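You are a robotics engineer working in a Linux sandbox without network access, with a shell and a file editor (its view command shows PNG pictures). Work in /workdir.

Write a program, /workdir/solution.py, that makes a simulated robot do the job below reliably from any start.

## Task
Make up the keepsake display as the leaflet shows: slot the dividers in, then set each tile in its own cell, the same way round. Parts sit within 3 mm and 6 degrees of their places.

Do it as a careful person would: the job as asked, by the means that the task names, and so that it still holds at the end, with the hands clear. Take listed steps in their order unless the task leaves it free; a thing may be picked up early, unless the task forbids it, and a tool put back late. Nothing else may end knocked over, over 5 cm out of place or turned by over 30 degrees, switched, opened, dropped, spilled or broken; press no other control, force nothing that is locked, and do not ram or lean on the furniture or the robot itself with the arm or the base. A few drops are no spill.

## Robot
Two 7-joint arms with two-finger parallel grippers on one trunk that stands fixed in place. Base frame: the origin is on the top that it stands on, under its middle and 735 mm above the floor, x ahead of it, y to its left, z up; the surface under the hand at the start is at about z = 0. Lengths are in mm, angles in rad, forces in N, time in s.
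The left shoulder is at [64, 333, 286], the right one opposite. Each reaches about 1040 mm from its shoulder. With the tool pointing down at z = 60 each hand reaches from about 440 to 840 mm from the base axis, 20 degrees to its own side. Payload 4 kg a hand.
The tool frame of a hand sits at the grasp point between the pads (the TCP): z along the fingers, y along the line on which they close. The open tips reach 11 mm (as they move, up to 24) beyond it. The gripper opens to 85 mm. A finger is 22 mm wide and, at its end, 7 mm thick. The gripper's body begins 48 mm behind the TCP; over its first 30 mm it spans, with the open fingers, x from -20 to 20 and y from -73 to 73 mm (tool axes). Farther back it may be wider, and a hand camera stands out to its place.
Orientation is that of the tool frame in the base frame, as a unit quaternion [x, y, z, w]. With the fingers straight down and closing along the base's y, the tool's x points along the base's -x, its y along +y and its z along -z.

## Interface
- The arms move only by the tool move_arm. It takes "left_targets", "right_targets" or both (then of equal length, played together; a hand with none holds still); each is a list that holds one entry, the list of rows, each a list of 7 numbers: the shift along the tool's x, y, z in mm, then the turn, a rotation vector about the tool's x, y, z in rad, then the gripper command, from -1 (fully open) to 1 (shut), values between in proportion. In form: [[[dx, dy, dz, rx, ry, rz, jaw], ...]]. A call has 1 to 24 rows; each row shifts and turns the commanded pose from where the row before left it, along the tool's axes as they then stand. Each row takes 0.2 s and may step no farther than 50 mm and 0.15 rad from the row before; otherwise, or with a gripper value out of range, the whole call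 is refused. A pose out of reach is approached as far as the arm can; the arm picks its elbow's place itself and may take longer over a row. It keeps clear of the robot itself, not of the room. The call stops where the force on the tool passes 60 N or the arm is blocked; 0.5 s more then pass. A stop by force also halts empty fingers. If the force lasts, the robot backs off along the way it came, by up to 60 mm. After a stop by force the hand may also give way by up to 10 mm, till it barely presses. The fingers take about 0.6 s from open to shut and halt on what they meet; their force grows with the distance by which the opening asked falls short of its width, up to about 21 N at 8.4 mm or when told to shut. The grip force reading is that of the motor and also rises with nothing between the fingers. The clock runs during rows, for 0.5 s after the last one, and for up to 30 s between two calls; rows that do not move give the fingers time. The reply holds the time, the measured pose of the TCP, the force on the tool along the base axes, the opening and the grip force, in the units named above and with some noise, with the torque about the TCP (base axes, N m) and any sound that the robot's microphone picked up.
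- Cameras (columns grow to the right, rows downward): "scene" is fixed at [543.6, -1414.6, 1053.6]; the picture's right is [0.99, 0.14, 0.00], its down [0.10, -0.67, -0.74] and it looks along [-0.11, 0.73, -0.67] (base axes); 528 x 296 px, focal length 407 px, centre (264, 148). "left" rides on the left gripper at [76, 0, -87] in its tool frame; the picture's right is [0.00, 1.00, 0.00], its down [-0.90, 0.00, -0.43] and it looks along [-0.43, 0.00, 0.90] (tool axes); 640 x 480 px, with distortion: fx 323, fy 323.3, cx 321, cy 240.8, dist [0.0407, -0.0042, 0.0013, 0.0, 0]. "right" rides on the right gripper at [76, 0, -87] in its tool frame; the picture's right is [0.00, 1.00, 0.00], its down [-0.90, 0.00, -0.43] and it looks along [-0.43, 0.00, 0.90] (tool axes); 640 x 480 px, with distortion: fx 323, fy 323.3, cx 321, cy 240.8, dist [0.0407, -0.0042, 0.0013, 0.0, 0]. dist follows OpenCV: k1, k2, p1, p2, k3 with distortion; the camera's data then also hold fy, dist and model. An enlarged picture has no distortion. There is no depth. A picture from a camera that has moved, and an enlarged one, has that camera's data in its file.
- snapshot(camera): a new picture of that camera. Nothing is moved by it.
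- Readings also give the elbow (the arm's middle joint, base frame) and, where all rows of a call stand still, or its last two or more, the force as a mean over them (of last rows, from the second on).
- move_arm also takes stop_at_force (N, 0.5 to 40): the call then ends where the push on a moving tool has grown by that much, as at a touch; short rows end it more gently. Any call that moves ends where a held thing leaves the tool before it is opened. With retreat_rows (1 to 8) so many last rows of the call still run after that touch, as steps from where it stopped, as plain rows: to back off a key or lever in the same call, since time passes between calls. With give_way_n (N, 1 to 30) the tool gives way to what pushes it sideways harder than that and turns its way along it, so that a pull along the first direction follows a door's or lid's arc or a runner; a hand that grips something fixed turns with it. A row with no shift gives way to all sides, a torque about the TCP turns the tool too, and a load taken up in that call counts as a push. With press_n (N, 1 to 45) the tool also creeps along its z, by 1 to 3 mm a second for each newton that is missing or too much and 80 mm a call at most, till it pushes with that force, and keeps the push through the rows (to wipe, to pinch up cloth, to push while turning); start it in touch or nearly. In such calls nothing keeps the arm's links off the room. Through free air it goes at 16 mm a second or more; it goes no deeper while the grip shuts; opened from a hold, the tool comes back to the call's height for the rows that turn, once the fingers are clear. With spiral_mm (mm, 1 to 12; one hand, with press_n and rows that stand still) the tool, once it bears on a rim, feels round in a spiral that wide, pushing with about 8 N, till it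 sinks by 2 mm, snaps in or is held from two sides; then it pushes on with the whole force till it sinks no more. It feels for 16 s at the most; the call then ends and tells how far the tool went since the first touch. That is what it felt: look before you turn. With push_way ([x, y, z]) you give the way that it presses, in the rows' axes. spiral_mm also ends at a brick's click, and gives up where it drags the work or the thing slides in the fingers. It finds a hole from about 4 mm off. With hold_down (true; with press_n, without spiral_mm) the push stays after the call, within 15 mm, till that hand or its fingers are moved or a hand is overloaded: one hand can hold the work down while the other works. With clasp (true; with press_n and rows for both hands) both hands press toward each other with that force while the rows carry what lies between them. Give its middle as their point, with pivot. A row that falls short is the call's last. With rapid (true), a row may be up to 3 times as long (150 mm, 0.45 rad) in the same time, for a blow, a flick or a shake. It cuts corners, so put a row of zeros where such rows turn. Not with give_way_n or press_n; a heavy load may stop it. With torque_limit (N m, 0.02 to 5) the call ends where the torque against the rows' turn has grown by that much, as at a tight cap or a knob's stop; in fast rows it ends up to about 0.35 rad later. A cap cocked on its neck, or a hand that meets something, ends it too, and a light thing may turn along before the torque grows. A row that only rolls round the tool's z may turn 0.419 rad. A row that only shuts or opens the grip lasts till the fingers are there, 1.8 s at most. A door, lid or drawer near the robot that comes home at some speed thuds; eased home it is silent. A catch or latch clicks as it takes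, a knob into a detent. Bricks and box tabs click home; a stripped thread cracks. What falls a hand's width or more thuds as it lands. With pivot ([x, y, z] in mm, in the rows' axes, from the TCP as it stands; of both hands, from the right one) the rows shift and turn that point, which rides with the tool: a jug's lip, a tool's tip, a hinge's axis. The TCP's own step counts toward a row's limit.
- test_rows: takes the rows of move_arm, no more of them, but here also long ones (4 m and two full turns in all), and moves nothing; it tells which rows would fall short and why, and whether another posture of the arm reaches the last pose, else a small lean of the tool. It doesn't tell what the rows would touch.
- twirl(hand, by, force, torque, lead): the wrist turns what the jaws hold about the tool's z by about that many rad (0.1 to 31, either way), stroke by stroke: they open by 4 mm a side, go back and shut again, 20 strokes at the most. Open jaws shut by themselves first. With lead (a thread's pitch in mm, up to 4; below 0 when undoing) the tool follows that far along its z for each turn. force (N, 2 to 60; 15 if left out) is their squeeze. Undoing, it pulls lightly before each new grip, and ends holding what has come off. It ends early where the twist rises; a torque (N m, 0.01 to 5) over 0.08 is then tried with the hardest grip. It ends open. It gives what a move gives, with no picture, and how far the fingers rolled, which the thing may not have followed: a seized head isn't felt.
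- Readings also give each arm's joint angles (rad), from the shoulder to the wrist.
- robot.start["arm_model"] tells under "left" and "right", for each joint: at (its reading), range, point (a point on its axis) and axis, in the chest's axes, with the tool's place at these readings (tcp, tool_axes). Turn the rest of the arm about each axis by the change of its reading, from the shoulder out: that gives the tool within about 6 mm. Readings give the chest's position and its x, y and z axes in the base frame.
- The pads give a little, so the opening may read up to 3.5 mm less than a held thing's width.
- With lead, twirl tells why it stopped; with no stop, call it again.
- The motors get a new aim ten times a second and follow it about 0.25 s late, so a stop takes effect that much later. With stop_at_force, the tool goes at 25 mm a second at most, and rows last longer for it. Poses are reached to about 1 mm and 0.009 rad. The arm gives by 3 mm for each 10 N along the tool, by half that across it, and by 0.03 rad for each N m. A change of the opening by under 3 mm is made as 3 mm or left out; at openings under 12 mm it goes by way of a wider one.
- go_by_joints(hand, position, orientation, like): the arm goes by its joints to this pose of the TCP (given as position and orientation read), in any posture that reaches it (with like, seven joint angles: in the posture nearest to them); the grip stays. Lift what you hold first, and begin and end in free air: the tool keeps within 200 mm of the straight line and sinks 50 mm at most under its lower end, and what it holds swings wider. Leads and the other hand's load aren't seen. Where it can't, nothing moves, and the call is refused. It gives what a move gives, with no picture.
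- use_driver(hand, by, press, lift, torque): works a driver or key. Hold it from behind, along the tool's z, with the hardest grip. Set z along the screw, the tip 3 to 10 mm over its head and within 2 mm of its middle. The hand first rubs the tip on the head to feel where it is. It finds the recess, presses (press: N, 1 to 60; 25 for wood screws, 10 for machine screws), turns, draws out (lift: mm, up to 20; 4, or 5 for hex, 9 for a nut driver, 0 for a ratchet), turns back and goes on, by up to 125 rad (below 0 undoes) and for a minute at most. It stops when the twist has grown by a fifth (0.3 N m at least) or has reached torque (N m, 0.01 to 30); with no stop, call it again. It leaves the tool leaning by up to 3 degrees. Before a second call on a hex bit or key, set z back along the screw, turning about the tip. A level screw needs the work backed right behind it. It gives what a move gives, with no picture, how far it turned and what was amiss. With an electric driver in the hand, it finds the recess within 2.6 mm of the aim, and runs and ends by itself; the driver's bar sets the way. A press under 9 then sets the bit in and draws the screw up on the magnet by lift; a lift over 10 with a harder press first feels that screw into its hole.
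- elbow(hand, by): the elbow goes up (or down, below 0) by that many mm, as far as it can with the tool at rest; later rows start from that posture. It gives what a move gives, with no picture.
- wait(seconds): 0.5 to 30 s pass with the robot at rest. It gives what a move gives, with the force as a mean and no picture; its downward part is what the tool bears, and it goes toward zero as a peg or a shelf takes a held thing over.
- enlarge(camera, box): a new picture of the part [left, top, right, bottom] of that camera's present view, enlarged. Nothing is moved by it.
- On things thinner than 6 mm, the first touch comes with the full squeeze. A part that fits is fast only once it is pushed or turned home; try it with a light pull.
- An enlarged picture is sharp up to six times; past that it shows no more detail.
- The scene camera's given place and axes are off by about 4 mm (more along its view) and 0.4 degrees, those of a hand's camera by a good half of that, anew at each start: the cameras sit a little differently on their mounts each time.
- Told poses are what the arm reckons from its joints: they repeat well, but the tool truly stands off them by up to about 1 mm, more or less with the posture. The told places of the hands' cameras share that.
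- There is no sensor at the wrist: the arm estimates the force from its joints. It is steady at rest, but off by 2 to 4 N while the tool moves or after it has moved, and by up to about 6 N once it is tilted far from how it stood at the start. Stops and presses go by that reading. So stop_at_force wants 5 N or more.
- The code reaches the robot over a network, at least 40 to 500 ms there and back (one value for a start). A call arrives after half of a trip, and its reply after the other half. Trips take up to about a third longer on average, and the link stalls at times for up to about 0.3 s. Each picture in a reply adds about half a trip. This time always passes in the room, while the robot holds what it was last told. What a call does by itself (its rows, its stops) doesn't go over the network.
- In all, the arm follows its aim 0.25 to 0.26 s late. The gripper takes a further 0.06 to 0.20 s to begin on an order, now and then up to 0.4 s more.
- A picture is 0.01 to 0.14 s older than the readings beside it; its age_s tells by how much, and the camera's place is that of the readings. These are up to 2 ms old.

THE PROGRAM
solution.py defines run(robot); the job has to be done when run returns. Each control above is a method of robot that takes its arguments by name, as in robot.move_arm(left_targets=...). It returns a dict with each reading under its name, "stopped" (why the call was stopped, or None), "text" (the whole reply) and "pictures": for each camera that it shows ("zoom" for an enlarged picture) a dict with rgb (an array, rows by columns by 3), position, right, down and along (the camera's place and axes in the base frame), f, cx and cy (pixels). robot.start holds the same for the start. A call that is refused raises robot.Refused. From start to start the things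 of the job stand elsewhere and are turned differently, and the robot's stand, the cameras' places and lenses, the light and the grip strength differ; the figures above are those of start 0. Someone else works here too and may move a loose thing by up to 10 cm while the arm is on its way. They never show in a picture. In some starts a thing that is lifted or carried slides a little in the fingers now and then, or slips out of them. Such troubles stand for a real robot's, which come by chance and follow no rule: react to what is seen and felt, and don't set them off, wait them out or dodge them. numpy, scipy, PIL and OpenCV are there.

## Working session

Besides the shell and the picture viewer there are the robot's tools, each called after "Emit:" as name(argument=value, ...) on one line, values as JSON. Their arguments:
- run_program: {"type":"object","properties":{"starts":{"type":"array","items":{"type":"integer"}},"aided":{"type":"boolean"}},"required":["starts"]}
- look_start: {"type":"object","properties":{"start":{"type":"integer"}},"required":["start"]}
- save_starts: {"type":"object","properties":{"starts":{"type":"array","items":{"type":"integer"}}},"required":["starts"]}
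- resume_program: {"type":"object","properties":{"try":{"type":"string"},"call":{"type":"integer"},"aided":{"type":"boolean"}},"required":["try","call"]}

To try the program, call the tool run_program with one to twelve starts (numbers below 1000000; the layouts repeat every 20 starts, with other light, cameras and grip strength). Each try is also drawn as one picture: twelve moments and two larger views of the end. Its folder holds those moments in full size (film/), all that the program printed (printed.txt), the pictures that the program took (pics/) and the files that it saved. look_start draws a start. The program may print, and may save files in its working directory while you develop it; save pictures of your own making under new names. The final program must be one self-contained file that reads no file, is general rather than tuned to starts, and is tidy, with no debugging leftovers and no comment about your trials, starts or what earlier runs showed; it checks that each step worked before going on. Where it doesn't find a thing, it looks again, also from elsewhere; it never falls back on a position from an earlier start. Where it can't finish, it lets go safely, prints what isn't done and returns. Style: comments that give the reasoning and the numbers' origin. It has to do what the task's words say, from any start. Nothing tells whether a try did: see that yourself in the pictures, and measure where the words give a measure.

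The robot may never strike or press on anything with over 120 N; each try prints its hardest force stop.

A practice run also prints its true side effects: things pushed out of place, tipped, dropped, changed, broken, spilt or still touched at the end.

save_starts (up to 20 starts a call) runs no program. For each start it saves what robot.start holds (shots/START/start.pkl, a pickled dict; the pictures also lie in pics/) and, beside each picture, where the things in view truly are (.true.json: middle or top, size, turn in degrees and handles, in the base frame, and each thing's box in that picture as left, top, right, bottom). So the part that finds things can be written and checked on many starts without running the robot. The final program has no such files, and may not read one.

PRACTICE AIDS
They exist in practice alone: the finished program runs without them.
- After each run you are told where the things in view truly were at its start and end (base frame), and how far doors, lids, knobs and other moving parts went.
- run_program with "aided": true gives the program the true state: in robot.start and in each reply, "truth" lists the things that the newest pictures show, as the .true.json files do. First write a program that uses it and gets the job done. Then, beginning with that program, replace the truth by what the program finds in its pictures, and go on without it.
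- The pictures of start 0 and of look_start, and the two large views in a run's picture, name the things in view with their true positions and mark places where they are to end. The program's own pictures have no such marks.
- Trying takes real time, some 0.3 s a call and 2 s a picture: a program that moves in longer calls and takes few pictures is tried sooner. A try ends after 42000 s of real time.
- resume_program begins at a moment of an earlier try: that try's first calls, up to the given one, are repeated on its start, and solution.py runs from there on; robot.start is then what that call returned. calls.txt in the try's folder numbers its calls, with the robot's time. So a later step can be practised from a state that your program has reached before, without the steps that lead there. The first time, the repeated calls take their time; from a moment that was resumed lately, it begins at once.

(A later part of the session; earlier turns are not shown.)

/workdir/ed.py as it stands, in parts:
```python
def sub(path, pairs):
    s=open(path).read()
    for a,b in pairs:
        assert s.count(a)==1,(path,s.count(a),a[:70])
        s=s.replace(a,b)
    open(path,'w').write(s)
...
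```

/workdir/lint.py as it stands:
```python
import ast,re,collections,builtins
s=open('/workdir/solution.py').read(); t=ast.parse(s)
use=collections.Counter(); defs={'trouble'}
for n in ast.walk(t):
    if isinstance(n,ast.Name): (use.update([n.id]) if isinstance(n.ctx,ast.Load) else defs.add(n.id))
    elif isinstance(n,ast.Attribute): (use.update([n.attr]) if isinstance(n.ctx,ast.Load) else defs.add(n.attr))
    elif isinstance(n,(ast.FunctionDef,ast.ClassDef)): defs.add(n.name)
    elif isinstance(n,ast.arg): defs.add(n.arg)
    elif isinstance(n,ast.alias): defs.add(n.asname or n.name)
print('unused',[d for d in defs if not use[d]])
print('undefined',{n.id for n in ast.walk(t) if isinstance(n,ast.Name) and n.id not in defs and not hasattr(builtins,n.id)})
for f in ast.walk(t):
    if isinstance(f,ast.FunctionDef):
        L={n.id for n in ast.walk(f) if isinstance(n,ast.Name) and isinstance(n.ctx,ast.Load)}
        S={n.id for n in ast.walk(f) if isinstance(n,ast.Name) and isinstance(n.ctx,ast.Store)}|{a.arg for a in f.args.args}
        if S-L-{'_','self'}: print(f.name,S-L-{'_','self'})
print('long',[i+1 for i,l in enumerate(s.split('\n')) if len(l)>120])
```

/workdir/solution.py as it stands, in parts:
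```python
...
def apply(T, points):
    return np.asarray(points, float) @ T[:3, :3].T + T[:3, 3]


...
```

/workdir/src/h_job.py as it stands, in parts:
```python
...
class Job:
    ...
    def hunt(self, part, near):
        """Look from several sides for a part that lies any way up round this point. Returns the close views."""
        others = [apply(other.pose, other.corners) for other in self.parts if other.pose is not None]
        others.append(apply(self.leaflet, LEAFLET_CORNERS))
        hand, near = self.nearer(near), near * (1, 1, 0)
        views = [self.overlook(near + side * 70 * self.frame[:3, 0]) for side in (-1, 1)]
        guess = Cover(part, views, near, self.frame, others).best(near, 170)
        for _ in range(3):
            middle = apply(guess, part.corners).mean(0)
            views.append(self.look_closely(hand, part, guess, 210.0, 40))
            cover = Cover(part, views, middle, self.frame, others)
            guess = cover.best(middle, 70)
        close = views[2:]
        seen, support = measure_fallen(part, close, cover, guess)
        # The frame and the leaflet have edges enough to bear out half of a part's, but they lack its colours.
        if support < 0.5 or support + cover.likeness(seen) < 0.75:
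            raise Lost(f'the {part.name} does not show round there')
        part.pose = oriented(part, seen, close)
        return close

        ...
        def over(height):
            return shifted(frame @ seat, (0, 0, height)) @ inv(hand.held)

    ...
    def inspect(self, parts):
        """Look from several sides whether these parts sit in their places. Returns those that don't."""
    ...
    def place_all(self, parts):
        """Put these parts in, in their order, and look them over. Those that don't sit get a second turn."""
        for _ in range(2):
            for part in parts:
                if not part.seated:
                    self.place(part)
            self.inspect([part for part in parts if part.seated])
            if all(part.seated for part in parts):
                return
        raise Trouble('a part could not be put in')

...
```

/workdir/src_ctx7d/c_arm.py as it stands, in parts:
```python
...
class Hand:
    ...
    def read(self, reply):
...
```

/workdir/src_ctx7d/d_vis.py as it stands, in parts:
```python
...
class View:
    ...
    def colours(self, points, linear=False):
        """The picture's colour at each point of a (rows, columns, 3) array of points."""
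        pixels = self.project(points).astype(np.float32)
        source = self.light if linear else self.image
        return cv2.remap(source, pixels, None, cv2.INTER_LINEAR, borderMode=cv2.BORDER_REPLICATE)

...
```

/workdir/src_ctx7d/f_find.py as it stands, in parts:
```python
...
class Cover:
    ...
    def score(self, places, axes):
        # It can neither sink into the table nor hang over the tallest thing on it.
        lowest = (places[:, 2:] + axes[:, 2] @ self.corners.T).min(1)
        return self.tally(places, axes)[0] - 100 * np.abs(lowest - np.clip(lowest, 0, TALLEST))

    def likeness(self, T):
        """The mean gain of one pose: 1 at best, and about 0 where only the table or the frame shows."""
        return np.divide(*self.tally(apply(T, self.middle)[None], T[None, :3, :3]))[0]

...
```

```bash
cd /workdir && python3 - <<'E'
exec(open('ed.py').read())
sub('src/h_job.py',[
("""        # The frame and the leaflet have edges enough to bear out half of a part's, but they lack its colours.
        if support < 0.5 or support + cover.likeness(seen) < 0.75:
""","""        # The frame and the leaflet have edges enough to bear out a good half of a part's, but they lack its colours.
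        if support < np.clip(0.75 - cover.likeness(seen), 0.5, 0.64):
"""),
('''        """Put these parts in, in their order, and look them over. Those that don't sit get a second turn."""
        for _ in range(2):
''','''        """Put these parts in, in their order, and look them over. Those that don't sit get another turn."""
        for _ in range(3):
'''),
("""            self.inspect([part for part in parts if part.seated])
            if all(part.seated for part in parts):
                return
""","""            # A stray part may cover one that sits well, so they are looked over only once all are in.
            if all(part.seated for part in parts) and not self.inspect(parts):
                return
"""),
])
E
cat src/a_head.py src/b_kin.py src/c_arm.py
```

```text
"""Make up the keepsake display: slot four dividers into the frame, then set nine tiles into their cells.

The leaflet's order and plan, and the parts' sizes, are written down in make_kit(). Where things stand is
found from pictures alone:

1. Colours in wide views give the rough places of the board, the frame, the leaflet and the parts.
2. Each hand looks at the frame from three sides, which gives the frame's pose and its camera's true seat.
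3. A part is measured by fitting its edges to close views, and then taken.
4. It has 1 mm of play in its place, less than the errors of arm and camera add up to. So the held part and
   the frame are measured in the same pictures, from both hands, and those errors cancel.
5. It is eased in under a force stop, let go and looked at. What has moved or fallen is sought and taken anew.

Lengths are in mm, angles in rad, forces in N. A fit's "support" is the share of a thing's visible edges that
the pictures bear out. Shade and glare leave a right fit 0.6 to 0.9, and chance gives a wrong one about 0.3:
the limits on it lie between these, the lower the more of the thing the fingers or the walls hide.
"""
import contextlib
import copy
import itertools
import operator

import cv2
import numpy as np
from scipy.ndimage import gaussian_filter
from scipy.spatial.transform import Rotation
from scipy.stats import qmc

X_AXIS, Y_AXIS, UP = np.eye(3)
first_item = operator.itemgetter(0)     # options are tuples that begin with their cost or merit
support_of = operator.itemgetter(1)     # a fit is a pose and its support


# ---------------------------------------------------------------- poses (4 x 4 matrices, mm and rad)

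def pose(place=(0, 0, 0), turn=(0, 0, 0)):
    """A pose from a place and a rotation vector or matrix."""
    T = np.eye(4)
    turn = np.asarray(turn, float)
    T[:3, :3] = turn if turn.ndim == 2 else cv2.Rodrigues(turn)[0]
    T[:3, 3] = place
    return T


def inv(T):
    return pose(-T[:3, :3].T @ T[:3, 3], T[:3, :3].T)


def apply(T, points):
    return np.asarray(points, float) @ T[:3, :3].T + T[:3, 3]


def rotvec(T):
    return Rotation.from_matrix(T[:3, :3]).as_rotvec()


def yaw_of(T):
    return np.arctan2(T[1, 0] - T[0, 1], T[0, 0] + T[1, 1])


def tilt_of(T):
    """The angle between a pose's z axis and the vertical, up or down."""
    return np.arccos(np.clip(abs(T[2, 2]), 0, 1))


def flat(x, y, z, yaw):
    """A level pose."""
    return pose((x, y, z), (0, 0, yaw))


def shifted(T, shift):
    return pose(shift) @ T


def backed(tool, distance):
    """A tool pose drawn back along its fingers."""
    return tool @ pose((0, 0, -distance))


def at_height(T, z):
    return shifted(T, (0, 0, z - T[2, 3]))


def wrap(angle):
    return (angle + np.pi) % (2 * np.pi) - np.pi


def unit(v):
    v = np.asarray(v, float)
    return v / np.linalg.norm(v, axis=-1, keepdims=True)


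def turn_between(a, b):
    """The rotation vector of the shortest turn from one unit vector to another."""
    return np.cross(a, b) / np.sinc(np.arccos(np.clip(a @ b, -1, 1)) / np.pi)


def apart(A, B):
    """The distance between two poses as seen from above."""
    return np.linalg.norm((A - B)[:2, 3])


def gap(A, B):
    """Distance and angle between two poses."""
    return np.linalg.norm(A[:3, 3] - B[:3, 3]), np.linalg.norm(rotvec(inv(A) @ B))


FINGERS_DOWN = pose(turn=np.diag([-1.0, 1.0, -1.0]))
HALF_TURN = flat(0, 0, 0, np.pi)


def downward(x, y, z, yaw, lean=0.0):
    """Tool pose with the fingers down; the camera then looks towards the heading `yaw`."""
    return flat(x, y, z, yaw) @ FINGERS_DOWN @ pose(turn=(0, lean, 0))


# ---------------------------------------------------------------- the arm's kinematics

# Link lengths: the distances between the joints' points in robot.start["arm_model"].
UPPER_ARM, FOREARM, WRIST_TO_TCP = 420.8, 314.3, 309.5


class Chain:
    """The joint model that the robot gives. It is good to 6 mm, so it only serves to plan."""

    def __init__(self, start, side):
        model = start['arm_model'][side]
        chest = pose(start['chest position'], np.array(start['chest axes'], float).T)
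        self.at = np.array(model['at'])
        self.limits = np.array(model['range'])
        self.points = apply(chest, model['point'])
        self.axes = unit(np.array(model['axis']) @ chest[:3, :3].T)
        self.tool = chest @ pose(model['tcp'], Rotation.from_matrix(np.array(model['tool_axes']).T).as_matrix())
        self.shoulder = np.array([*self.points[0, :2], self.points[1, 2]])

    def forward(self, joints):
        """Tool pose and its Jacobian."""
        R, t = np.eye(3), np.zeros(3)
        axes, points = np.empty((7, 3)), np.empty((7, 3))
        for i, change in enumerate(joints - self.at):
            axes[i], points[i] = R @ self.axes[i], R @ self.points[i] + t
            R = R @ cv2.Rodrigues(self.axes[i] * change)[0]
            t = points[i] - R @ self.points[i]
        T = pose(t, R) @ self.tool
        return T, np.vstack([np.cross(axes, T[:3, 3] - points).T, axes.T])

    def elbow(self, joints):
        lift, heading = joints[1], joints[0] * np.sign(self.axes[0, 2])
        return self.shoulder + UPPER_ARM * np.array([np.sin(lift) * np.cos(heading), np.sin(lift) * np.sin(heading),
                                                     np.cos(lift)])

    def solve(self, T):
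        """Joint angles with the elbow up (third joint at 0), or None if the pose is out of reach."""
        wrist = T[:3, 3] - WRIST_TO_TCP * T[:3, 2] - self.shoulder
        reach = np.linalg.norm(wrist)
        if not 200 < reach < UPPER_ARM + FOREARM - 2:
            return None
        # The triangle of upper arm and forearm gives a first guess, and Newton steps do the rest.
        bend = np.arccos((reach ** 2 - UPPER_ARM ** 2 - FOREARM ** 2) / (2 * UPPER_ARM * FOREARM))
        lift = np.arccos(wrist[2] / reach) - np.arctan2(FOREARM * np.sin(bend), UPPER_ARM + FOREARM * np.cos(bend))
        q = np.array([np.arctan2(wrist[1], wrist[0]) * np.sign(self.axes[0, 2]), lift, 0, bend,
                      0, max(np.pi - lift - bend, 0.3), 0])
        S, J = self.forward(q)
        q[6] = wrap(yaw_of(T @ inv(S))) * np.sign(J[5, 6])
        free = [0, 1, 3, 4, 5, 6]
        for _ in range(20):
            S, J = self.forward(q)
            miss = np.r_[T[:3, 3] - S[:3, 3], cv2.Rodrigues(T[:3, :3] @ S[:3, :3].T)[0].ravel()]
            if np.abs(miss[:3]).max() < 1 and np.abs(miss[3:]).max() < 0.005:
                return wrap(q)
            step = np.linalg.lstsq(J[:, free], miss, rcond=None)[0]
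            q[free] += step * min(1, 0.5 / np.abs(step).max())
        return None

    def strain(self, T):
        """0 for an easy pose, growing as a joint nears a stop or a singular posture; inf out of reach."""
        q = self.solve(T)
        if q is None:
            return np.inf
        # For each danger: the room that is left, and the room from which on it is of no concern.
        room = np.array([(self.limits[3, 1] - q[3] - 0.02, 0.15), (q[3] - 0.25, 0.45),
                         (self.limits[6, 1] - abs(q[6]) - 0.15, 0.5), (q[5] - 0.15, 0.3),
                         (self.limits[5, 1] - q[5] - 0.1, 0.3), (1.3 - abs(q[4]), 0.8)])
        if room[:, 0].min() < 0:
            return np.inf
        return float((np.clip(1 - room[:, 0] / room[:, 1], 0, 1) ** 2).sum())


# ---------------------------------------------------------------- moving a hand

ROWS, LONGEST_STEP, LARGEST_TURN = 24, 45.0, 0.14       # a call takes 24 rows of up to 50 mm and 0.15 rad
OPEN = 85.0         # the jaws' full opening
RELEASE = 7.0       # the jaws let go by this much: clear of the part, and still clear of a cell's walls
# Force stops are set at 6 to 8 N throughout, just over the 2 to 4 N by which the reading errs in motion.


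class Trouble(Exception):
    """A step went wrong in a way that its caller has to mend."""


class Lost(Trouble):
    """A part has to be looked for anew."""


def jaw_command(opening):
    return float(np.clip(1 - 2 * opening / OPEN, -1, 1))


def told_camera(picture):
    """The camera's pose as a picture's data tell it."""
    axes = np.array([picture['right'], picture['down'], picture['along']], float).T
    return pose(picture['position'], Rotation.from_matrix(axes).as_matrix())


class Hand:
    """One arm: keeps its commanded and measured pose and turns target poses into rows."""

    def __init__(self, robot, side):
        self.robot, self.side = robot, side
        self.chain = Chain(robot.start, side)
        self.jaw = -1.0
        self.read(robot.start)
        self.aim = self.now.copy()
        self.lens = robot.start['pictures'][side]
        self.camera = inv(self.now) @ told_camera(self.lens)    # as told, in the tool's frame
        self.mount = np.eye(4)                                  # its true seat, in its told frame
        self.balance = None                                     # its colour gains in its last picture
        self.frame = None                                       # the frame's pose as this hand measures it
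        self.held = None                                        # the pose of the part it has taken, tool frame
        self.strength = 32.0                                    # the full squeeze (N), until one has been read

    def read(self, reply):
        def get(name):
            return reply[f'{self.side}_{name}']

        self.now = pose(get('position'), Rotation.from_quat(get('orientation')).as_matrix())
        self.joints = np.array(get('joint angles'), float)
        self.opening = float(get('opening'))
        self.grip_force = float(get('grip_force'))
        self.stopped = reply['stopped']

    def spin_to(self, start, goal):
        """The turn about the vertical from start to goal, the way round that the last joint allows."""
        spin = wrap(yaw_of(goal @ inv(start)))
        a, b = self.chain.solve(start), self.chain.solve(goal)
        if a is None or b is None:
            return spin
        sense = np.sign(self.chain.forward(a)[1][5, 6])
        roll = a[6] if start is not self.aim else self.joints[6] + wrap(a[6] - self.joints[6])
        by_joint = sense * (b[6] - roll) + np.sign(self.chain.axes[0, 2]) * (b[0] - a[0])
        return by_joint + wrap(spin - by_joint)

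    def path(self, goals, step=LONGEST_STEP):
        """Poses from the present aim through the goals, each within a row's limits of the one before.

        The tool goes round the shoulder, and its lean changes apart from its spin, so that
        the wrist stays in reach on the way if it is in reach at both ends.
        """
        poses, start = [], self.aim
        for goal in goals:
            first, last = self.polar(start), self.polar(goal)
            change = last - first
            change[1], change[3] = wrap(change[1]), wrap(change[3])
            if abs(change[3]) > 0.1:
                change[3] += 2 * np.pi * round((self.spin_to(start, goal) - change[3]) / (2 * np.pi))
            length = np.linalg.norm([change[0], change[1] * max(first[0], last[0]), change[2]])
            turn = np.hypot(change[3], np.linalg.norm(change[4:]))
            count = int(np.ceil(max(length / step, turn / LARGEST_TURN, 1e-6)))
            for part in np.arange(1, count + 1) / count:
                radius, bearing, z, yaw, *lean = first + part * change
                x, y = self.chain.shoulder[:2] + radius * np.array([np.cos(bearing), np.sin(bearing)])
                poses.append(pose((x, y, z), (*lean, 0)) @ downward(0, 0, 0, yaw))
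            start = goal
        return poses

    def polar(self, T):
        """A pose as radius, bearing and height round the shoulder, spin, and lean about the base's x and y."""
        x, y = T[:2, 3] - self.chain.shoulder[:2]
        lean = turn_between(-UP, T[:3, 2])
        yaw = yaw_of(pose(turn=-lean) @ T @ FINGERS_DOWN)
        return np.array([np.hypot(x, y), np.arctan2(y, x), T[2, 3], yaw, lean[0], lean[1]])

    def send(self, rows, **options):
        self.read(self.robot.move_arm(**{f'{self.side}_targets': [rows]}, **options))

    def move(self, *goals, step=LONGEST_STEP, opening=None, **options):
        """Go through the goals. True if the hand got there unhindered."""
        if opening is not None:
            self.jaw = jaw_command(opening)
        poses = self.path(goals, step)
        for first in range(0, len(poses), ROWS):
            starts = [self.aim, *poses[first:first + ROWS]]
            changes = [inv(a) @ b for a, b in zip(starts, starts[1:])]
            rows = np.array([[*change[:3, 3], *rotvec(change), self.jaw] for change in changes])
            self.aim = starts[-1]
            self.send(rows.tolist(), **options)
            if self.stopped:
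                # The commanded pose then lies on the rows' line, as far along as the tool got.
                line = [T @ pose(part * row[:3], part * row[3:6]) for T, row in zip(starts, rows)
                        for part in np.linspace(0, 1, 16)]
                self.aim = min(line, key=lambda T: np.dot(gap(T, self.now), (1, 100)))
            # Poses are reached to 1 mm and 0.009 rad; at six times that, the arm has fallen short.
            far, turned = gap(self.aim, self.now)
            if far > 6 or turned > 0.05 or 'commanded pose is now the measured' in str(self.stopped):
                self.aim = self.now.copy()
                return False
            if self.stopped:
                return False
        return True

    def line_up(self, goal, points):
        """Bring these points of the tool over where the goal has them, to two thirds of a part's 1 mm of play."""
        self.move(goal, step=8.0)
        for _ in range(3):
            if self.stopped or np.abs(apply(self.now, points) - apply(goal, points))[:, :2].max() < 0.65:
                break
            # Half of the miss is put down to a lasting error, which all later moves then make up for.
            self.aim = shifted(self.aim, 0.5 * (self.now - self.aim)[:3, 3] * (1, 1, 0))
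            # The arm passes over changes of aim under a millimetre, so the hand bobs up and comes anew.
            self.move(shifted(goal, (0, 0, 3)), goal)
        return not self.stopped and gap(self.now, goal)[0] < 4

    def set_jaws(self, *openings):
        """Drive the jaws to these openings in turn."""
        commands = [jaw_command(opening) for opening in openings]
        self.jaw = commands[-1]
        self.send([[0, 0, 0, 0, 0, 0, command] for command in commands + [self.jaw]])

    def grasp(self, width):
        """Close on something of about this width. True if it is there.

        The squeeze is about a tenth of the full one for each mm asked under the width. A keepsake may
        crack under the full squeeze, so the jaws come up to it in their least steps, of just over 3 mm, and
        stop at 10 to 12 N. Things under 6 mm get the full squeeze anyway, which tells how strong it is.
        """
        if width < 6:
            self.set_jaws(0)
            self.strength = self.grip_force if self.holding() else self.strength
        else:
            last = width - np.clip(110 / max(self.strength, 1), 3.1, 4.0)
            self.set_jaws(last + 6.2, last + 3.1, last)
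        return self.holding() and abs(self.opening - width) < 3

    def holding(self):
        """Whether something keeps the jaws wider than asked."""
        return self.opening > OPEN / 2 * (1 - self.jaw) + 1.2

    def solids(self):
        """The fingers where they stand now, grown by the error of the told pose."""
        return [solid.placed(self.now, 1.2) for solid in finger_solids(self.opening)]

    def body(self, joints=None):
        """Balls that stand for the whole arm, as it is now or with these joint angles."""
        joints = self.joints if joints is None else joints
        T = self.chain.forward(joints)[0]
        ends = [self.chain.shoulder, self.chain.elbow(joints), T[:3, 3] - WRIST_TO_TCP * T[:3, 2]]
        links = np.vstack([np.linspace(a, b, 7) for a, b in zip(ends, ends[1:])])
        return np.vstack([hand_balls(T, OPEN), np.c_[links, [60] * len(links)]])

    def picture(self, points=None, margin=15.0):
        """A view from this hand's camera: the whole of it, or enlarged round the given points."""
        if points is None:
            shot = self.robot.snapshot(camera=self.side)['pictures'][self.side]
        else:
            local = apply(inv(self.now @ self.camera @ self.mount), points)
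            depth = np.maximum(local[:, 2:], 20)
            pixels = local[:, :2] / depth * self.lens['f'] + (self.lens['cx'], self.lens['cy'])
            size = np.array(self.lens['rgb'].shape[1::-1])
            pad = margin * self.lens['f'] / depth
            low, high = np.clip((pixels - pad).min(0), 0, size), np.clip((pixels + pad).max(0), 0, size)
            half = size / 2 * np.clip(((high - low) / size).max(), 1 / 5, 1)
            middle = np.clip((low + high) / 2, half, size - half)
            box = [int(round(v)) for v in (*(middle - half), *(middle + half))]
            shot = self.robot.enlarge(camera=self.side, box=box)['pictures']['zoom']
        view = View(shot, self.mount, self.balance)
        self.balance = view.balance
        # The camera's axes are told more finely than the tool's quaternion, so they refine the reading.
        self.now = pose(self.now[:3, 3], (view.told @ inv(self.camera))[:3, :3])
        view.blockers = self.solids()
        return view

    def swing(self, T):
        """Go by the joints, which also brings the elbow back up. Only for high in free air."""
        joints = self.chain.solve(T)
        if joints is None:
            return False
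        try:
            self.read(self.robot.go_by_joints(
                hand=self.side, position=T[:3, 3].tolist(), like=joints.tolist(),
                orientation=Rotation.from_matrix(T[:3, :3]).as_quat().tolist()))
        except self.robot.Refused:
            return False
        arrived = gap(T, self.now)[0] < 4 and not self.stopped
        self.aim = T.copy() if arrived else self.now.copy()
        return arrived
```

```bash
cd /workdir && cat src/f_find.py src/g_plan.py
```

```text
# ---------------------------------------------------------------- finding things by their colours

# Colours in linear light, a white plate being 1, and how much glare each surface throws (measured in pictures).
PALETTE = {'mat': (0.082, 0.205, 0.143, 0.01), 'pine': (0.80, 0.63, 0.39, 0.04), 'brown': (0.32, 0.18, 0.09, 0.03),
           'white': (0.95, 0.95, 0.92, 0.1), 'grey': (0.28, 0.27, 0.25, 0.05), 'black': (0.04, 0.04, 0.04, 0.02),
           'yellow': (0.86, 0.67, 0.08, 0.2), 'green': (0.11, 0.31, 0.08, 0.1), 'blue': (0.07, 0.18, 0.42, 0.12),
           'purple': (0.21, 0.11, 0.38, 0.12), 'pink': (0.68, 0.22, 0.31, 0.1), 'red': (0.55, 0.07, 0.07, 0.08),
           'teal': (0.08, 0.37, 0.33, 0.12), 'sky': (0.35, 0.62, 0.95, 0.2)}
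BINS = 32


def colour_bin(light):
    """Where colours fall in a table that is even to the eye and reaches to twice a white plate's brightness."""
    steps = (BINS * np.clip(light / 2, 0, 0.999) ** (1 / GAMMA)).astype(int)
    return steps @ (BINS * BINS, BINS, 1)


def colour_table():
    """For each bin, the chance of each colour of the palette: counted from draws of shade, glare and cast."""
    random, count, counts = np.random.default_rng(0), 40000, []
    for name, (*colour, glare) in PALETTE.items():
        shade = random.lognormal(-0.05, 0.32, (count, 1))
        shine = glare * random.exponential(1, (count, 1)) ** 2 / 2
        cast = random.lognormal(0, 0.06, (count, 3))
        hits = np.bincount(colour_bin((shade * colour + shine) * cast), None, BINS ** 3)
        common = 4 if name in ('mat', 'pine') else 1
        counts.append(common / count * gaussian_filter(hits.reshape(BINS, BINS, BINS).astype(float), 0.6).ravel())
    return dict(zip(PALETTE, (counts / (np.sum(counts, 0) + 5e-5)).astype(np.float32)))


CHANCES = colour_table()


def balance_of(light, otherwise=None):
    """The gains that undo a picture's exposure and cast, judged by the green mat if enough of that is in it."""
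    pixels = light[::2, ::2].reshape(-1, 3)
    red, green, blue = pixels.T
    mat = pixels[(green > 1.5 * red) & (green > 1.1 * blue) & (green < 2.3 * blue) & (green > 4)]
    if len(mat) > len(pixels) * (0.005 if otherwise is None else 0.1):
        return PALETTE['mat'][:3] / np.median(mat, 0)
    return np.full(3, 0.5 / np.median(green)) if otherwise is None else otherwise


class Chart:
    """What several pictures show of an area, laid out as seen from straight above."""

    def __init__(self, views, middle, half, pitch):
        self.views, self.middle, self.pitch, self.layers = views, middle, pitch, {}
        x, y = np.meshgrid(*[np.arange(-extent, extent, pitch) for extent in half])
        self.places = apply(middle, np.dstack([x, y, 0 * x]))[..., :2]

    def layer(self, colours, z):
        """The chance that each place, at this height, has one of the colours."""
        z = round(z / 4) * 4
        if z not in self.layers:
            points = np.dstack([self.places, np.full(self.places.shape[:2], z)])
            # Steep views count most: in them, things hide less of each other and heights matter less.
            self.layers[z] = [(colour_bin(view.colours(points, True) * view.balance),
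                               view.shows(points) * unit(view.eye - points)[..., 2] ** 4) for view in self.views]
        table = sum(CHANCES[colour] for colour in colours.split() if colour != 'thin')
        seen = sum(weight for _, weight in self.layers[z]) + 0.01
        chance = (sum(table[bins] * weight for bins, weight in self.layers[z]) / seen).astype(np.float32)
        if 'thin' in colours:       # only streaks narrower than 20 mm count, and they are broadened a little
            streaks = cv2.morphologyEx(chance, cv2.MORPH_TOPHAT, np.ones((round(20 / self.pitch),) * 2))
            chance = cv2.dilate(streaks, np.ones((3, 3)))
        return chance

    def find(self, cues, z, yaws, apart=35.0, count=3):
        """The likeliest level poses, at height z, of a thing that meets all these cues: a list of (score, pose)."""
        layers = [self.layer(cue.colours, z + cue.height) for cue in cues]
        scores = [np.prod([np.maximum(cv2.filter2D(layer, -1, cue.mask(yaw, self.pitch)), 0)
                           for cue, layer in zip(cues, layers)], 0) for yaw in yaws]
        best, which, found = np.max(scores, 0) ** (1 / len(cues)), np.argmax(scores, 0), []
        for _ in range(count):
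            at = np.unravel_index(best.argmax(), best.shape)
            found.append((float(best[at]), flat(*self.places[at], z, yaw_of(self.middle) + yaws[which[at]])))
            best[np.linalg.norm(self.places - self.places[at], axis=2) < apart] = -1
        return found


def turns(step, span=180):
    """Yaws in steps of so many degrees."""
    return np.radians(np.arange(0, span, step))


def hue(light):
    """A colour without its brightness."""
    return unit(np.maximum(light, 1e-3) ** (1 / GAMMA))


def way_round(head, T, views):
    """Above 0 if a thing's head is where pose T has it, below 0 if it is opposite."""
    colour, spots = head
    here, opposite, votes = apply(T, spots), apply(T @ HALF_TURN, spots), [np.zeros(1)]
    for view in views:
        seen = hue(view.colours(np.stack([here, opposite]), True) * view.balance)
        miss = np.linalg.norm(seen - hue(np.array(PALETTE[colour][:3])), axis=2)
        votes.append((miss[1] - miss[0])[view.shows(here) & view.shows(opposite)])
    return np.concatenate(votes).mean()


def slid_along(part, fitted, views):
    """A fit, or a better one further along a divider: its long edges match wherever its ends are taken to be."""
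    if isinstance(part, Tile):
        return fitted
    best = max((fit(part.shape, fitted[0] @ pose((x, 0, 0)), views, freedom(3, 0.5, 0.002, 0.005), 7)
                for x in range(-40, 41, 8)), key=support_of)
    return best if best[1] > fitted[1] + 0.04 else fitted


def measure_tile(tile, view):
    """A tile's pose in one close view, from a rough place. Returns it with its support.

    It may lie on the table or the mat, or lean on the mat's edge or on anything that it has fallen on,
    and its plate is nearly square: so the fit starts from many poses that all look alike from the camera.
    """
    z = tile.pose[2, 3]
    _, rough = Chart([view], at_height(tile.pose, 0), (60, 60), 1.5).find(tile.cues, z, turns(5))[0]
    spread, best = freedom(2.5, 3, 0.08, 0.07), (0.0, tile.pose)
    # The colours can put it off by a few mm, and then the fit may catch on the wrong one of two parallel edges.
    for guess in (rough, *[rough @ pose((0, side, 0)) for side in (-6, 6)], tile.pose):
        # Level, its plate's top is at 10 mm on the table, 19 on the mat, about 26 in the frame and 48 on its rim.
        for tilt, heights in ((0.0, (10, 19, 26, 48)), (0.22, (15, 26)), (0.45, (20, 34))):
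            seeds = [pose(view.eye + (guess[:3, 3] - view.eye) * (view.eye[2] - height) / (view.eye[2] - z),
                          tilt * np.array([np.cos(axis), np.sin(axis), 0])) @ flat(0, 0, 0, yaw_of(guess) + quarter)
                     for height in heights for axis in np.arange(8 if tilt else 1) * np.pi / 4
                     for quarter in (0, np.pi / 2)]
            found = sorted((search(tile.shape, seed, [view], spread, 7) for seed in seeds), key=lambda f: -f[1])
            for T, _ in found[:2]:
                for turn in (np.eye(4), HALF_TURN) if tile.head else (np.eye(4),):
                    fitted, support = fit(tile.shape, T @ turn, [view], spread / 2, 4)
                    best = max(best, (support, fitted), key=first_item)
            if best[0] > 0.7:
                return best[::-1]
    return best[::-1]


# ---------------------------------------------------------------- finding a part that lies any way up

class Cover:
    """Scores poses of a part by the area that they cover in some pictures: plus if it has its colours, else minus."""

    def __init__(self, part, views, near, frame, others):
        self.views, self.maps = views, []
        low, high = np.array(part.boxes[0])
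        self.middle, self.half = (low + high) / 2, (high - low) / 2
        self.corners = part.corners - self.middle
        self.levers = np.sqrt(self.half @ self.half - self.half ** 2)       # its reach from each of its axes
        # Patches strewn evenly over its boxes: each has a place, and a normal as long as its area.
        patches = [self.strew(*np.array(box) - self.middle, 120 // (1 + 2 * i)) for i, box in enumerate(part.boxes)]
        self.points, self.normals = map(np.vstack, zip(*patches))
        self.box = np.concatenate([[i] * len(points) for i, (points, _) in enumerate(patches)])
        mat = apply(frame, [(x, y, -FRAME_HEIGHT) for x in np.linspace(-1, 1, 30) * BOARD_HALF[0]
                            for y in np.linspace(-1, 1, 12) * BOARD_HALF[1]])
        box = apply(frame, np.vstack([1.05 * RIM_CORNERS, 1.05 * RIM_CORNERS - FRAME_HEIGHT * UP]))
        for view in views:
            bins = colour_bin(view.light * view.balance)
            # The table's and the frame's colours count neither way, and no area much broader than the part counts.
            on_mat = view.area_of(mat)
            worth = {'pine': 0.3 + 0.7 * on_mat, 'brown': 0.3 + 0.7 * (on_mat & ~view.area_of(box))}
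            broad = np.ones((round((2.6 * np.sort(self.half)[1] + 15) / view.pixel_size(near)),) * 2)
            body, top = [sum(cv2.morphologyEx(CHANCES[name][bins], cv2.MORPH_TOPHAT, broad) * worth.get(name, 1)
                             for name in set(names.split())) for names in part.colours]
            # A plate and its keepsake may hide each other, and known things may hide both: that counts neither way.
            gain = 1.5 * np.dstack([np.maximum(body, top / 3), np.maximum(top, body / 3)]) - 0.5
            for corners in others:
                gain[view.area_of(corners)] = 0
            self.maps.append(gain.astype(np.float32))

    def strew(self, low, high, count):
        areas = np.prod(high - low) / (high - low)
        share, *shares = qmc.Halton(4, scramble=False).random(count).T
        face = np.searchsorted(np.cumsum([*areas, *areas]) / (2 * areas.sum()), share)
        normals = np.vstack([np.eye(3), -np.eye(3)])[face]
        shares = np.where(normals == 0, np.transpose(shares), normals > 0)
        return low + shares * (high - low), normals * 2 * areas.sum() / count

    def tally(self, places, axes):
        """For each pose, the gain summed over the area that it shows in a picture, and that area."""
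        points = (places[:, None] + self.points @ axes.transpose(0, 2, 1)).astype(np.float32)
        # Faces that are turned down lie in deep shade, where colours tell little.
        lit, total, area = np.clip(0.6 + axes[:, 2] @ unit(self.normals).T, 0.15, 1) / len(self.views), 0, 0
        for view, gain in zip(self.views, self.maps):
            areas = lit * np.maximum(np.einsum('nj,njk->nk', unit(view.eye - places), axes) @ self.normals.T, 0)
            gains = cv2.remap(gain, view.project(points).astype(np.float32), None, cv2.INTER_LINEAR)
            total += (areas * np.where(self.box, gains[..., 1], gains[..., 0])).sum(1)
            area += areas.sum(1)
        return total, area

    def score(self, places, axes):
        # It can neither sink into the table nor hang over the tallest thing on it.
        lowest = (places[:, 2:] + axes[:, 2] @ self.corners.T).min(1)
        return self.tally(places, axes)[0] - 100 * np.abs(lowest - np.clip(lowest, 0, TALLEST))

    def likeness(self, T):
        """The mean gain of one pose: 1 at best, and about 0 where only the table or the frame shows."""
        return np.divide(*self.tally(apply(T, self.middle)[None], T[None, :3, :3]))[0]

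    def best(self, near, reach):
        """The best pose round this point: many random ones climb, and the worse drop out."""
        places = RANDOM.uniform((*near[:2] - reach, 5), (*near[:2] + reach, 60), (200, 150, 3))
        colour = sum(cv2.remap(cv2.blur(gain[..., 0], (int(14 / view.pixel_size(near)) + 1,) * 2),
                               view.project(places).astype(np.float32), None, cv2.INTER_LINEAR)
                     for view, gain in zip(self.views, self.maps))
        places = np.repeat(places.reshape(-1, 3)[np.argsort(-colour.ravel())[:500]], 16, 0)
        # A long thing lies with its length about level.
        squat = self.half[0] < 2 * self.half[1]
        angles = RANDOM.uniform(-np.pi, np.pi, (len(places), 4)) * (1, 0.08, 1, squat)
        axes = (Rotation.from_euler('ZYX', angles[:, :3]) * Rotation.from_rotvec(angles[:, 3:] * UP)).as_matrix()
        scores = self.score(places, axes)
        for kept, step in zip(np.geomspace(200, 16, 14).astype(int), np.geomspace(6, 0.8, 14)):
            best, tries = np.argsort(-scores)[:kept], 2400 // kept
            jolts = step * RANDOM.standard_normal((2, kept * tries, 3))
            jolts[:, ::tries] = 0
            places = np.repeat(places[best], tries, 0) + jolts[0]
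            axes = np.repeat(axes[best], tries, 0) @ Rotation.from_rotvec(jolts[1] / self.levers).as_matrix()
            scores = self.score(places, axes)
            best = scores.reshape(kept, tries).argmax(1) + tries * np.arange(kept)
            places, axes, scores = places[best], axes[best], scores[best]
        return pose(places[scores.argmax()], axes[scores.argmax()]) @ pose(-self.middle)


def measure_fallen(part, views, cover, guess):
    """The best pose that the edges suggest near the guess or its lookalikes, and its support."""
    turn, best = 3 / np.abs(part.corners).max(), (-np.inf, guess, 0.0)
    covered = lambda T: cover.score(apply(T, cover.middle)[None], T[None, :3, :3])[0]
    most = max(covered(guess), 100)

    def fitted(T):
        T, support = fit(part.shape, T, views, freedom(2.5, 2.5, 0.12, turn), 7)
        # Upside down, a part shows so few edges that they are easily borne out; it has to earn that pose.
        return support + 0.3 * covered(T) / most - 0.2 * min(T[2, 2], 0) ** 4, T, support

    # The colours may leave its lean 20 degrees off, further than a fit reaches: so it starts from all round.
    for count in range(25):
        jolt = min(count, 5) / 5 * RANDOM.standard_normal((2, 3))
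        start = guess @ pose(cover.middle + 3 * jolt[0], 8 * jolt[1] / cover.levers) @ pose(-cover.middle)
        seeds = [start @ other for other in part.lookalikes if apply(start @ other, part.corners)[:, 2].min() > -12]
        if seeds:
            best = max(best, fitted(max(map(fitted, seeds), key=first_item)[1]), key=first_item)
        if count >= 2 and best[2] > 0.75:
            break
    return slid_along(part, best[1:], views)


def notch_contrast(divider, T, views):
    """How far the places of notches in the top edge, by pose T, stand out from the wood on both sides of them."""
    spots = np.array([(x, 0, z) for x in (-divider.notch, divider.notch) for z in range(-8, 1, 2)])
    points, found = apply(T, spots + np.multiply.outer((-8, 0, 8), X_AXIS)[:, None]), [np.zeros(1)]
    for view in views:
        left, notch, right = np.log(view.colours(points, True) + 1)
        contrast = np.minimum(np.linalg.norm(notch - left, axis=1), np.linalg.norm(notch - right, axis=1))
        found.append(contrast[view.shows(points).all(0)])
    return np.concatenate(found).mean()


def oriented(part, T, views):
    """Pose T itself if the part's head or notches show where T has them, else its twin.

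    Notches show only in views from the side.
    """
    if isinstance(part, Tile):
        return T if part.head is None or way_round(part.head, T, views) >= 0 else T @ HALF_TURN
    # An upper edge leads in contrast by about 1 if it is notched; notches underneath may not show at all.
    twin = T @ part.lookalikes[1]
    on_top = notch_contrast(part, T, views) - notch_contrast(part, twin, views) > 0.35 * T[2, 2]
    return T if on_top == part.notched_on_top else twin


# ---------------------------------------------------------------- choosing poses
# Costs only rank options. They are scaled so that a joint close to its stop costs 1, and the impossible is inf.

STAND_OFF = 45.0    # from this far back the hand takes a last look at a part


def hand_balls(T, opening):
    """Balls (centre, radius) that stand for the hand at this pose."""
    inner, tip = opening / 2, tip_reach(opening)
    finger = [(x, inner + 4, tip - z, 4) for x in (-7, 0, 7) for z in (4, 12)]
    finger += [(0, inner + 8, tip - 24, 8), (0, inner + 12, tip - 48, 15), (0, 48, -62, 24)]
    balls = [(x, side * y, z, r) for x, y, z, r in finger for side in (-1, 1)]
    balls += [(0, 0, -90, 45), (84, 0, -102, 34), (45, 0, -125, 30), (0, 0, -170, 48), (45, 0, -190, 42),
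              (0, 0, -250, 52), (0, 0, -315, 60)]
    balls = np.array(balls, float)
    return np.c_[apply(T, balls[:, :3]), balls[:, 3]]


def room_to(balls, solids):
    """The least room between these balls and these solids."""
    return min([((balls[:, :3] @ s.normals.T - s.offsets).max(1) - balls[:, 3]).min() for s in solids], default=np.inf)


def clearance(T, opening, solids):
    """The least room between the hand at T and these solids."""
    return room_to(hand_balls(T, opening), solids)


def room_between(balls, others):
    return (np.linalg.norm(balls[:, None, :3] - others[:, :3], axis=2) - balls[:, 3:] - others[:, 3]).min()


def crowding(room, wanted):
    """A cost for having less room than wanted; inf for a touch."""
    return np.inf if room < 0.5 else 2.0 * max(0.0, 1 - room / wanted) ** 2


INSERT, SET_DOWN, HAND_OVER = range(3)      # what a grip is good for


class Grip:
    """A way to take a part. `touch` is the tool's frame, set where the pads touch, in the part's frame."""

    PAD_MIDDLE = 8.0        # the pads' patch of touch lies about this far behind the tips

    def __init__(self, purpose, cost, touch, width, roll=0.0, spare=16.0, otherwise=None):
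        self.purpose, self.cost, self.width = purpose, cost, width
        self.opening = min(width + spare + 30 * abs(roll), OPEN)
        self.tool = backed(touch, tip_reach(width) - self.PAD_MIDDLE)
        # A part that is taken askew about the tool's x is set straight by the closing pads.
        self.askew = backed(touch @ pose(turn=(roll, 0, 0)), tip_reach(width) - self.PAD_MIDDLE)
        self.otherwise = otherwise      # the grip that it turns into if the part gives way and the jaws close on


def grips_of(part):
    """The grips from above, with which a part can go into the frame."""
    is_tile = isinstance(part, Tile)
    leans = np.radians([0, -5, 5, -10, 10, -15, 15] + [-20, 20, -26, 26] * is_tile)
    rolls = np.radians([0, -8, 8, -16, 16] if is_tile else [0, -15, 15, -30, 30])
    # Where something stands close by, the jaws may open less, or take a divider off its middle by 14 mm:
    # the fingers then still clear those that cross it in the frame.
    ways = [(abs(roll) / 0.2, roll, 16.0, 0.0) for roll in rolls] + [(1.0, 0.0, 8.0, 0.0)]
    ways += [] if is_tile else [(0.8, 0.0, 12.0, aside) for aside in (-14.0, 14.0)]
    grips = []
    for rank, (heading, width, middle) in enumerate(part.grips):
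        # Jaws square to the plate leave the fingers most room in the cell; of two grips, the first is the surer.
        odd = 0.15 * abs(np.sin(2 * heading)) + 0.2 * rank * (len(part.grips) == 2)
        for side, lean, (cost, roll, spare, aside) in itertools.product((-np.pi / 2, np.pi / 2), leans, ways):
            touch = downward(middle * np.cos(heading) + aside, middle * np.sin(heading),
                             part.tip_height + Grip.PAD_MIDDLE, heading + side, lean)
            grips.append(Grip(INSERT, odd + (lean / 0.35) ** 2 + cost, touch, width, roll, spare))
    return grips


def fallen_tile_grips(tile):
    """The pads take the plate by its edges, 12 mm from the one towards the hand. The less they lean, the better."""
    grips = []
    for quarter, lean in itertools.product(range(4), np.radians([*range(-140, -20, 10), *range(30, 150, 10)])):
        length, width = np.roll(tile.size, quarter)
        touch = pose((np.sign(lean) * (12 - length / 2), 0, -PLATE / 2)) @ downward(0, 0, 0, 0, lean)
        grips.append(Grip(SET_DOWN, lean ** 2, flat(0, 0, 0, quarter * np.pi / 2) @ touch, width, spare=9))
    return grips


def fallen_divider_grips(divider):
    """One that stands, be it upside down, is taken by its faces, and one that lies by its edges."""
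    T = divider.pose
    upper = divider.lookalikes[int(T[2, 2] < 0)]
    grips = [Grip(SET_DOWN, abs(roll), upper @ downward(x, 0, divider.tip_height + Grip.PAD_MIDDLE, flip),
                  divider.THICK, roll)
             for x in (0, -30, 30, -60, 60) for flip in (0, np.pi) for roll in np.radians([0, -15, 15, -30, 30])]
    if abs(T[2, 2]) > np.cos(0.55):
        return grips
    # The fingers come straight down till just over the lowest corner, and leave the middle to the other hand.
    for x, side, flip in itertools.product(np.arange(40, divider.length / 2 - 10, 10), (-1, 1), (0, np.pi)):
        section = apply(T, divider.corners * (0, 1, 1) + (side * x, 0, 0))
        tips = max(section[:, 2].min(), MAT_HEIGHT) + 0.6
        touch = downward(*section.mean(0)[:2], tips + Grip.PAD_MIDDLE, np.arctan2(T[1, 0], T[0, 0]) + flip)
        # If it lies aslant by more than about 25 degrees, the pads stand it up instead.
        stood_up = Grip(SET_DOWN, 0, upper @ downward(side * x, 0, 0.6 - divider.HEIGHT + Grip.PAD_MIDDLE, flip),
                        divider.THICK)
        grips.append(Grip(HAND_OVER, x / 100, inv(T) @ touch, np.ptp(section @ touch[:3, 1]), spare=9,
                          otherwise=stood_up))
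    return grips


def best_grip(hand, part, grips, targets, solids, limit):
    """The cheapest grip with which this hand takes the part and can bring it to one of the targets: (cost, grip)."""
    best = (limit, None)
    for grip in sorted(grips, key=lambda grip: grip.cost):
        pick = part.pose @ grip.askew
        # An upright divider may stand in holders or slots, where it would jam if the pads twisted it.
        if isinstance(part, Divider) and tilt_of(pick) > tilt_of(part.pose @ grip.tool) + 0.01:
            continue
        repeats = sum(gap(pick, T)[0] < 6 and abs(pick[:3, 1] @ T[:3, 1]) > 0.97 for T in part.failed)
        cost = grip.cost + 2 * tilt_of(pick) ** 4 + repeats
        if cost < best[0]:
            cost += hand.chain.strain(pick)
        if cost < best[0]:
            room = min(clearance(pick, grip.opening, solids), clearance(backed(pick, STAND_OFF), OPEN, solids))
            cost += crowding(room, 6.0) + hand.chain.strain(shifted(pick, (0, 0, 60))) / 2
        for target in targets:
            if cost < best[0]:
                best = min(best, (cost + hand.chain.strain(target @ grip.tool), grip), key=first_item)
    return best


def tipped(held, share):
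    """A held part's lean from upright: none at share 0, and at 1 so much that the fingers point straight down."""
    return pose(turn=share * turn_between(inv(held)[:3, 2], -UP))
```

```bash
cd /workdir && python3 - <<'E'
exec(open('ed.py').read())
sub('src/f_find.py',[
("""    covered = lambda T: cover.score(apply(T, cover.middle)[None], T[None, :3, :3])[0]
    most = max(covered(guess), 100)
""","""
    def covered(T):
        return cover.score(apply(T, cover.middle)[None], T[None, :3, :3])[0]

    most = max(covered(guess), 100)
"""),
])
E
./build.sh && python3 lint.py; awk 'length>120' solution.py | head; grep -n "DEV\|pickle\|open(" solution.py; rm -rf src_ctx8a; cp -r src src_ctx8a; md5sum solution.py
```

```text
2073 solution.py
unused ['run', '_']
undefined set()
long []
2bc05aaede010c06c4c3ed2b56106ec9  solution.py
```

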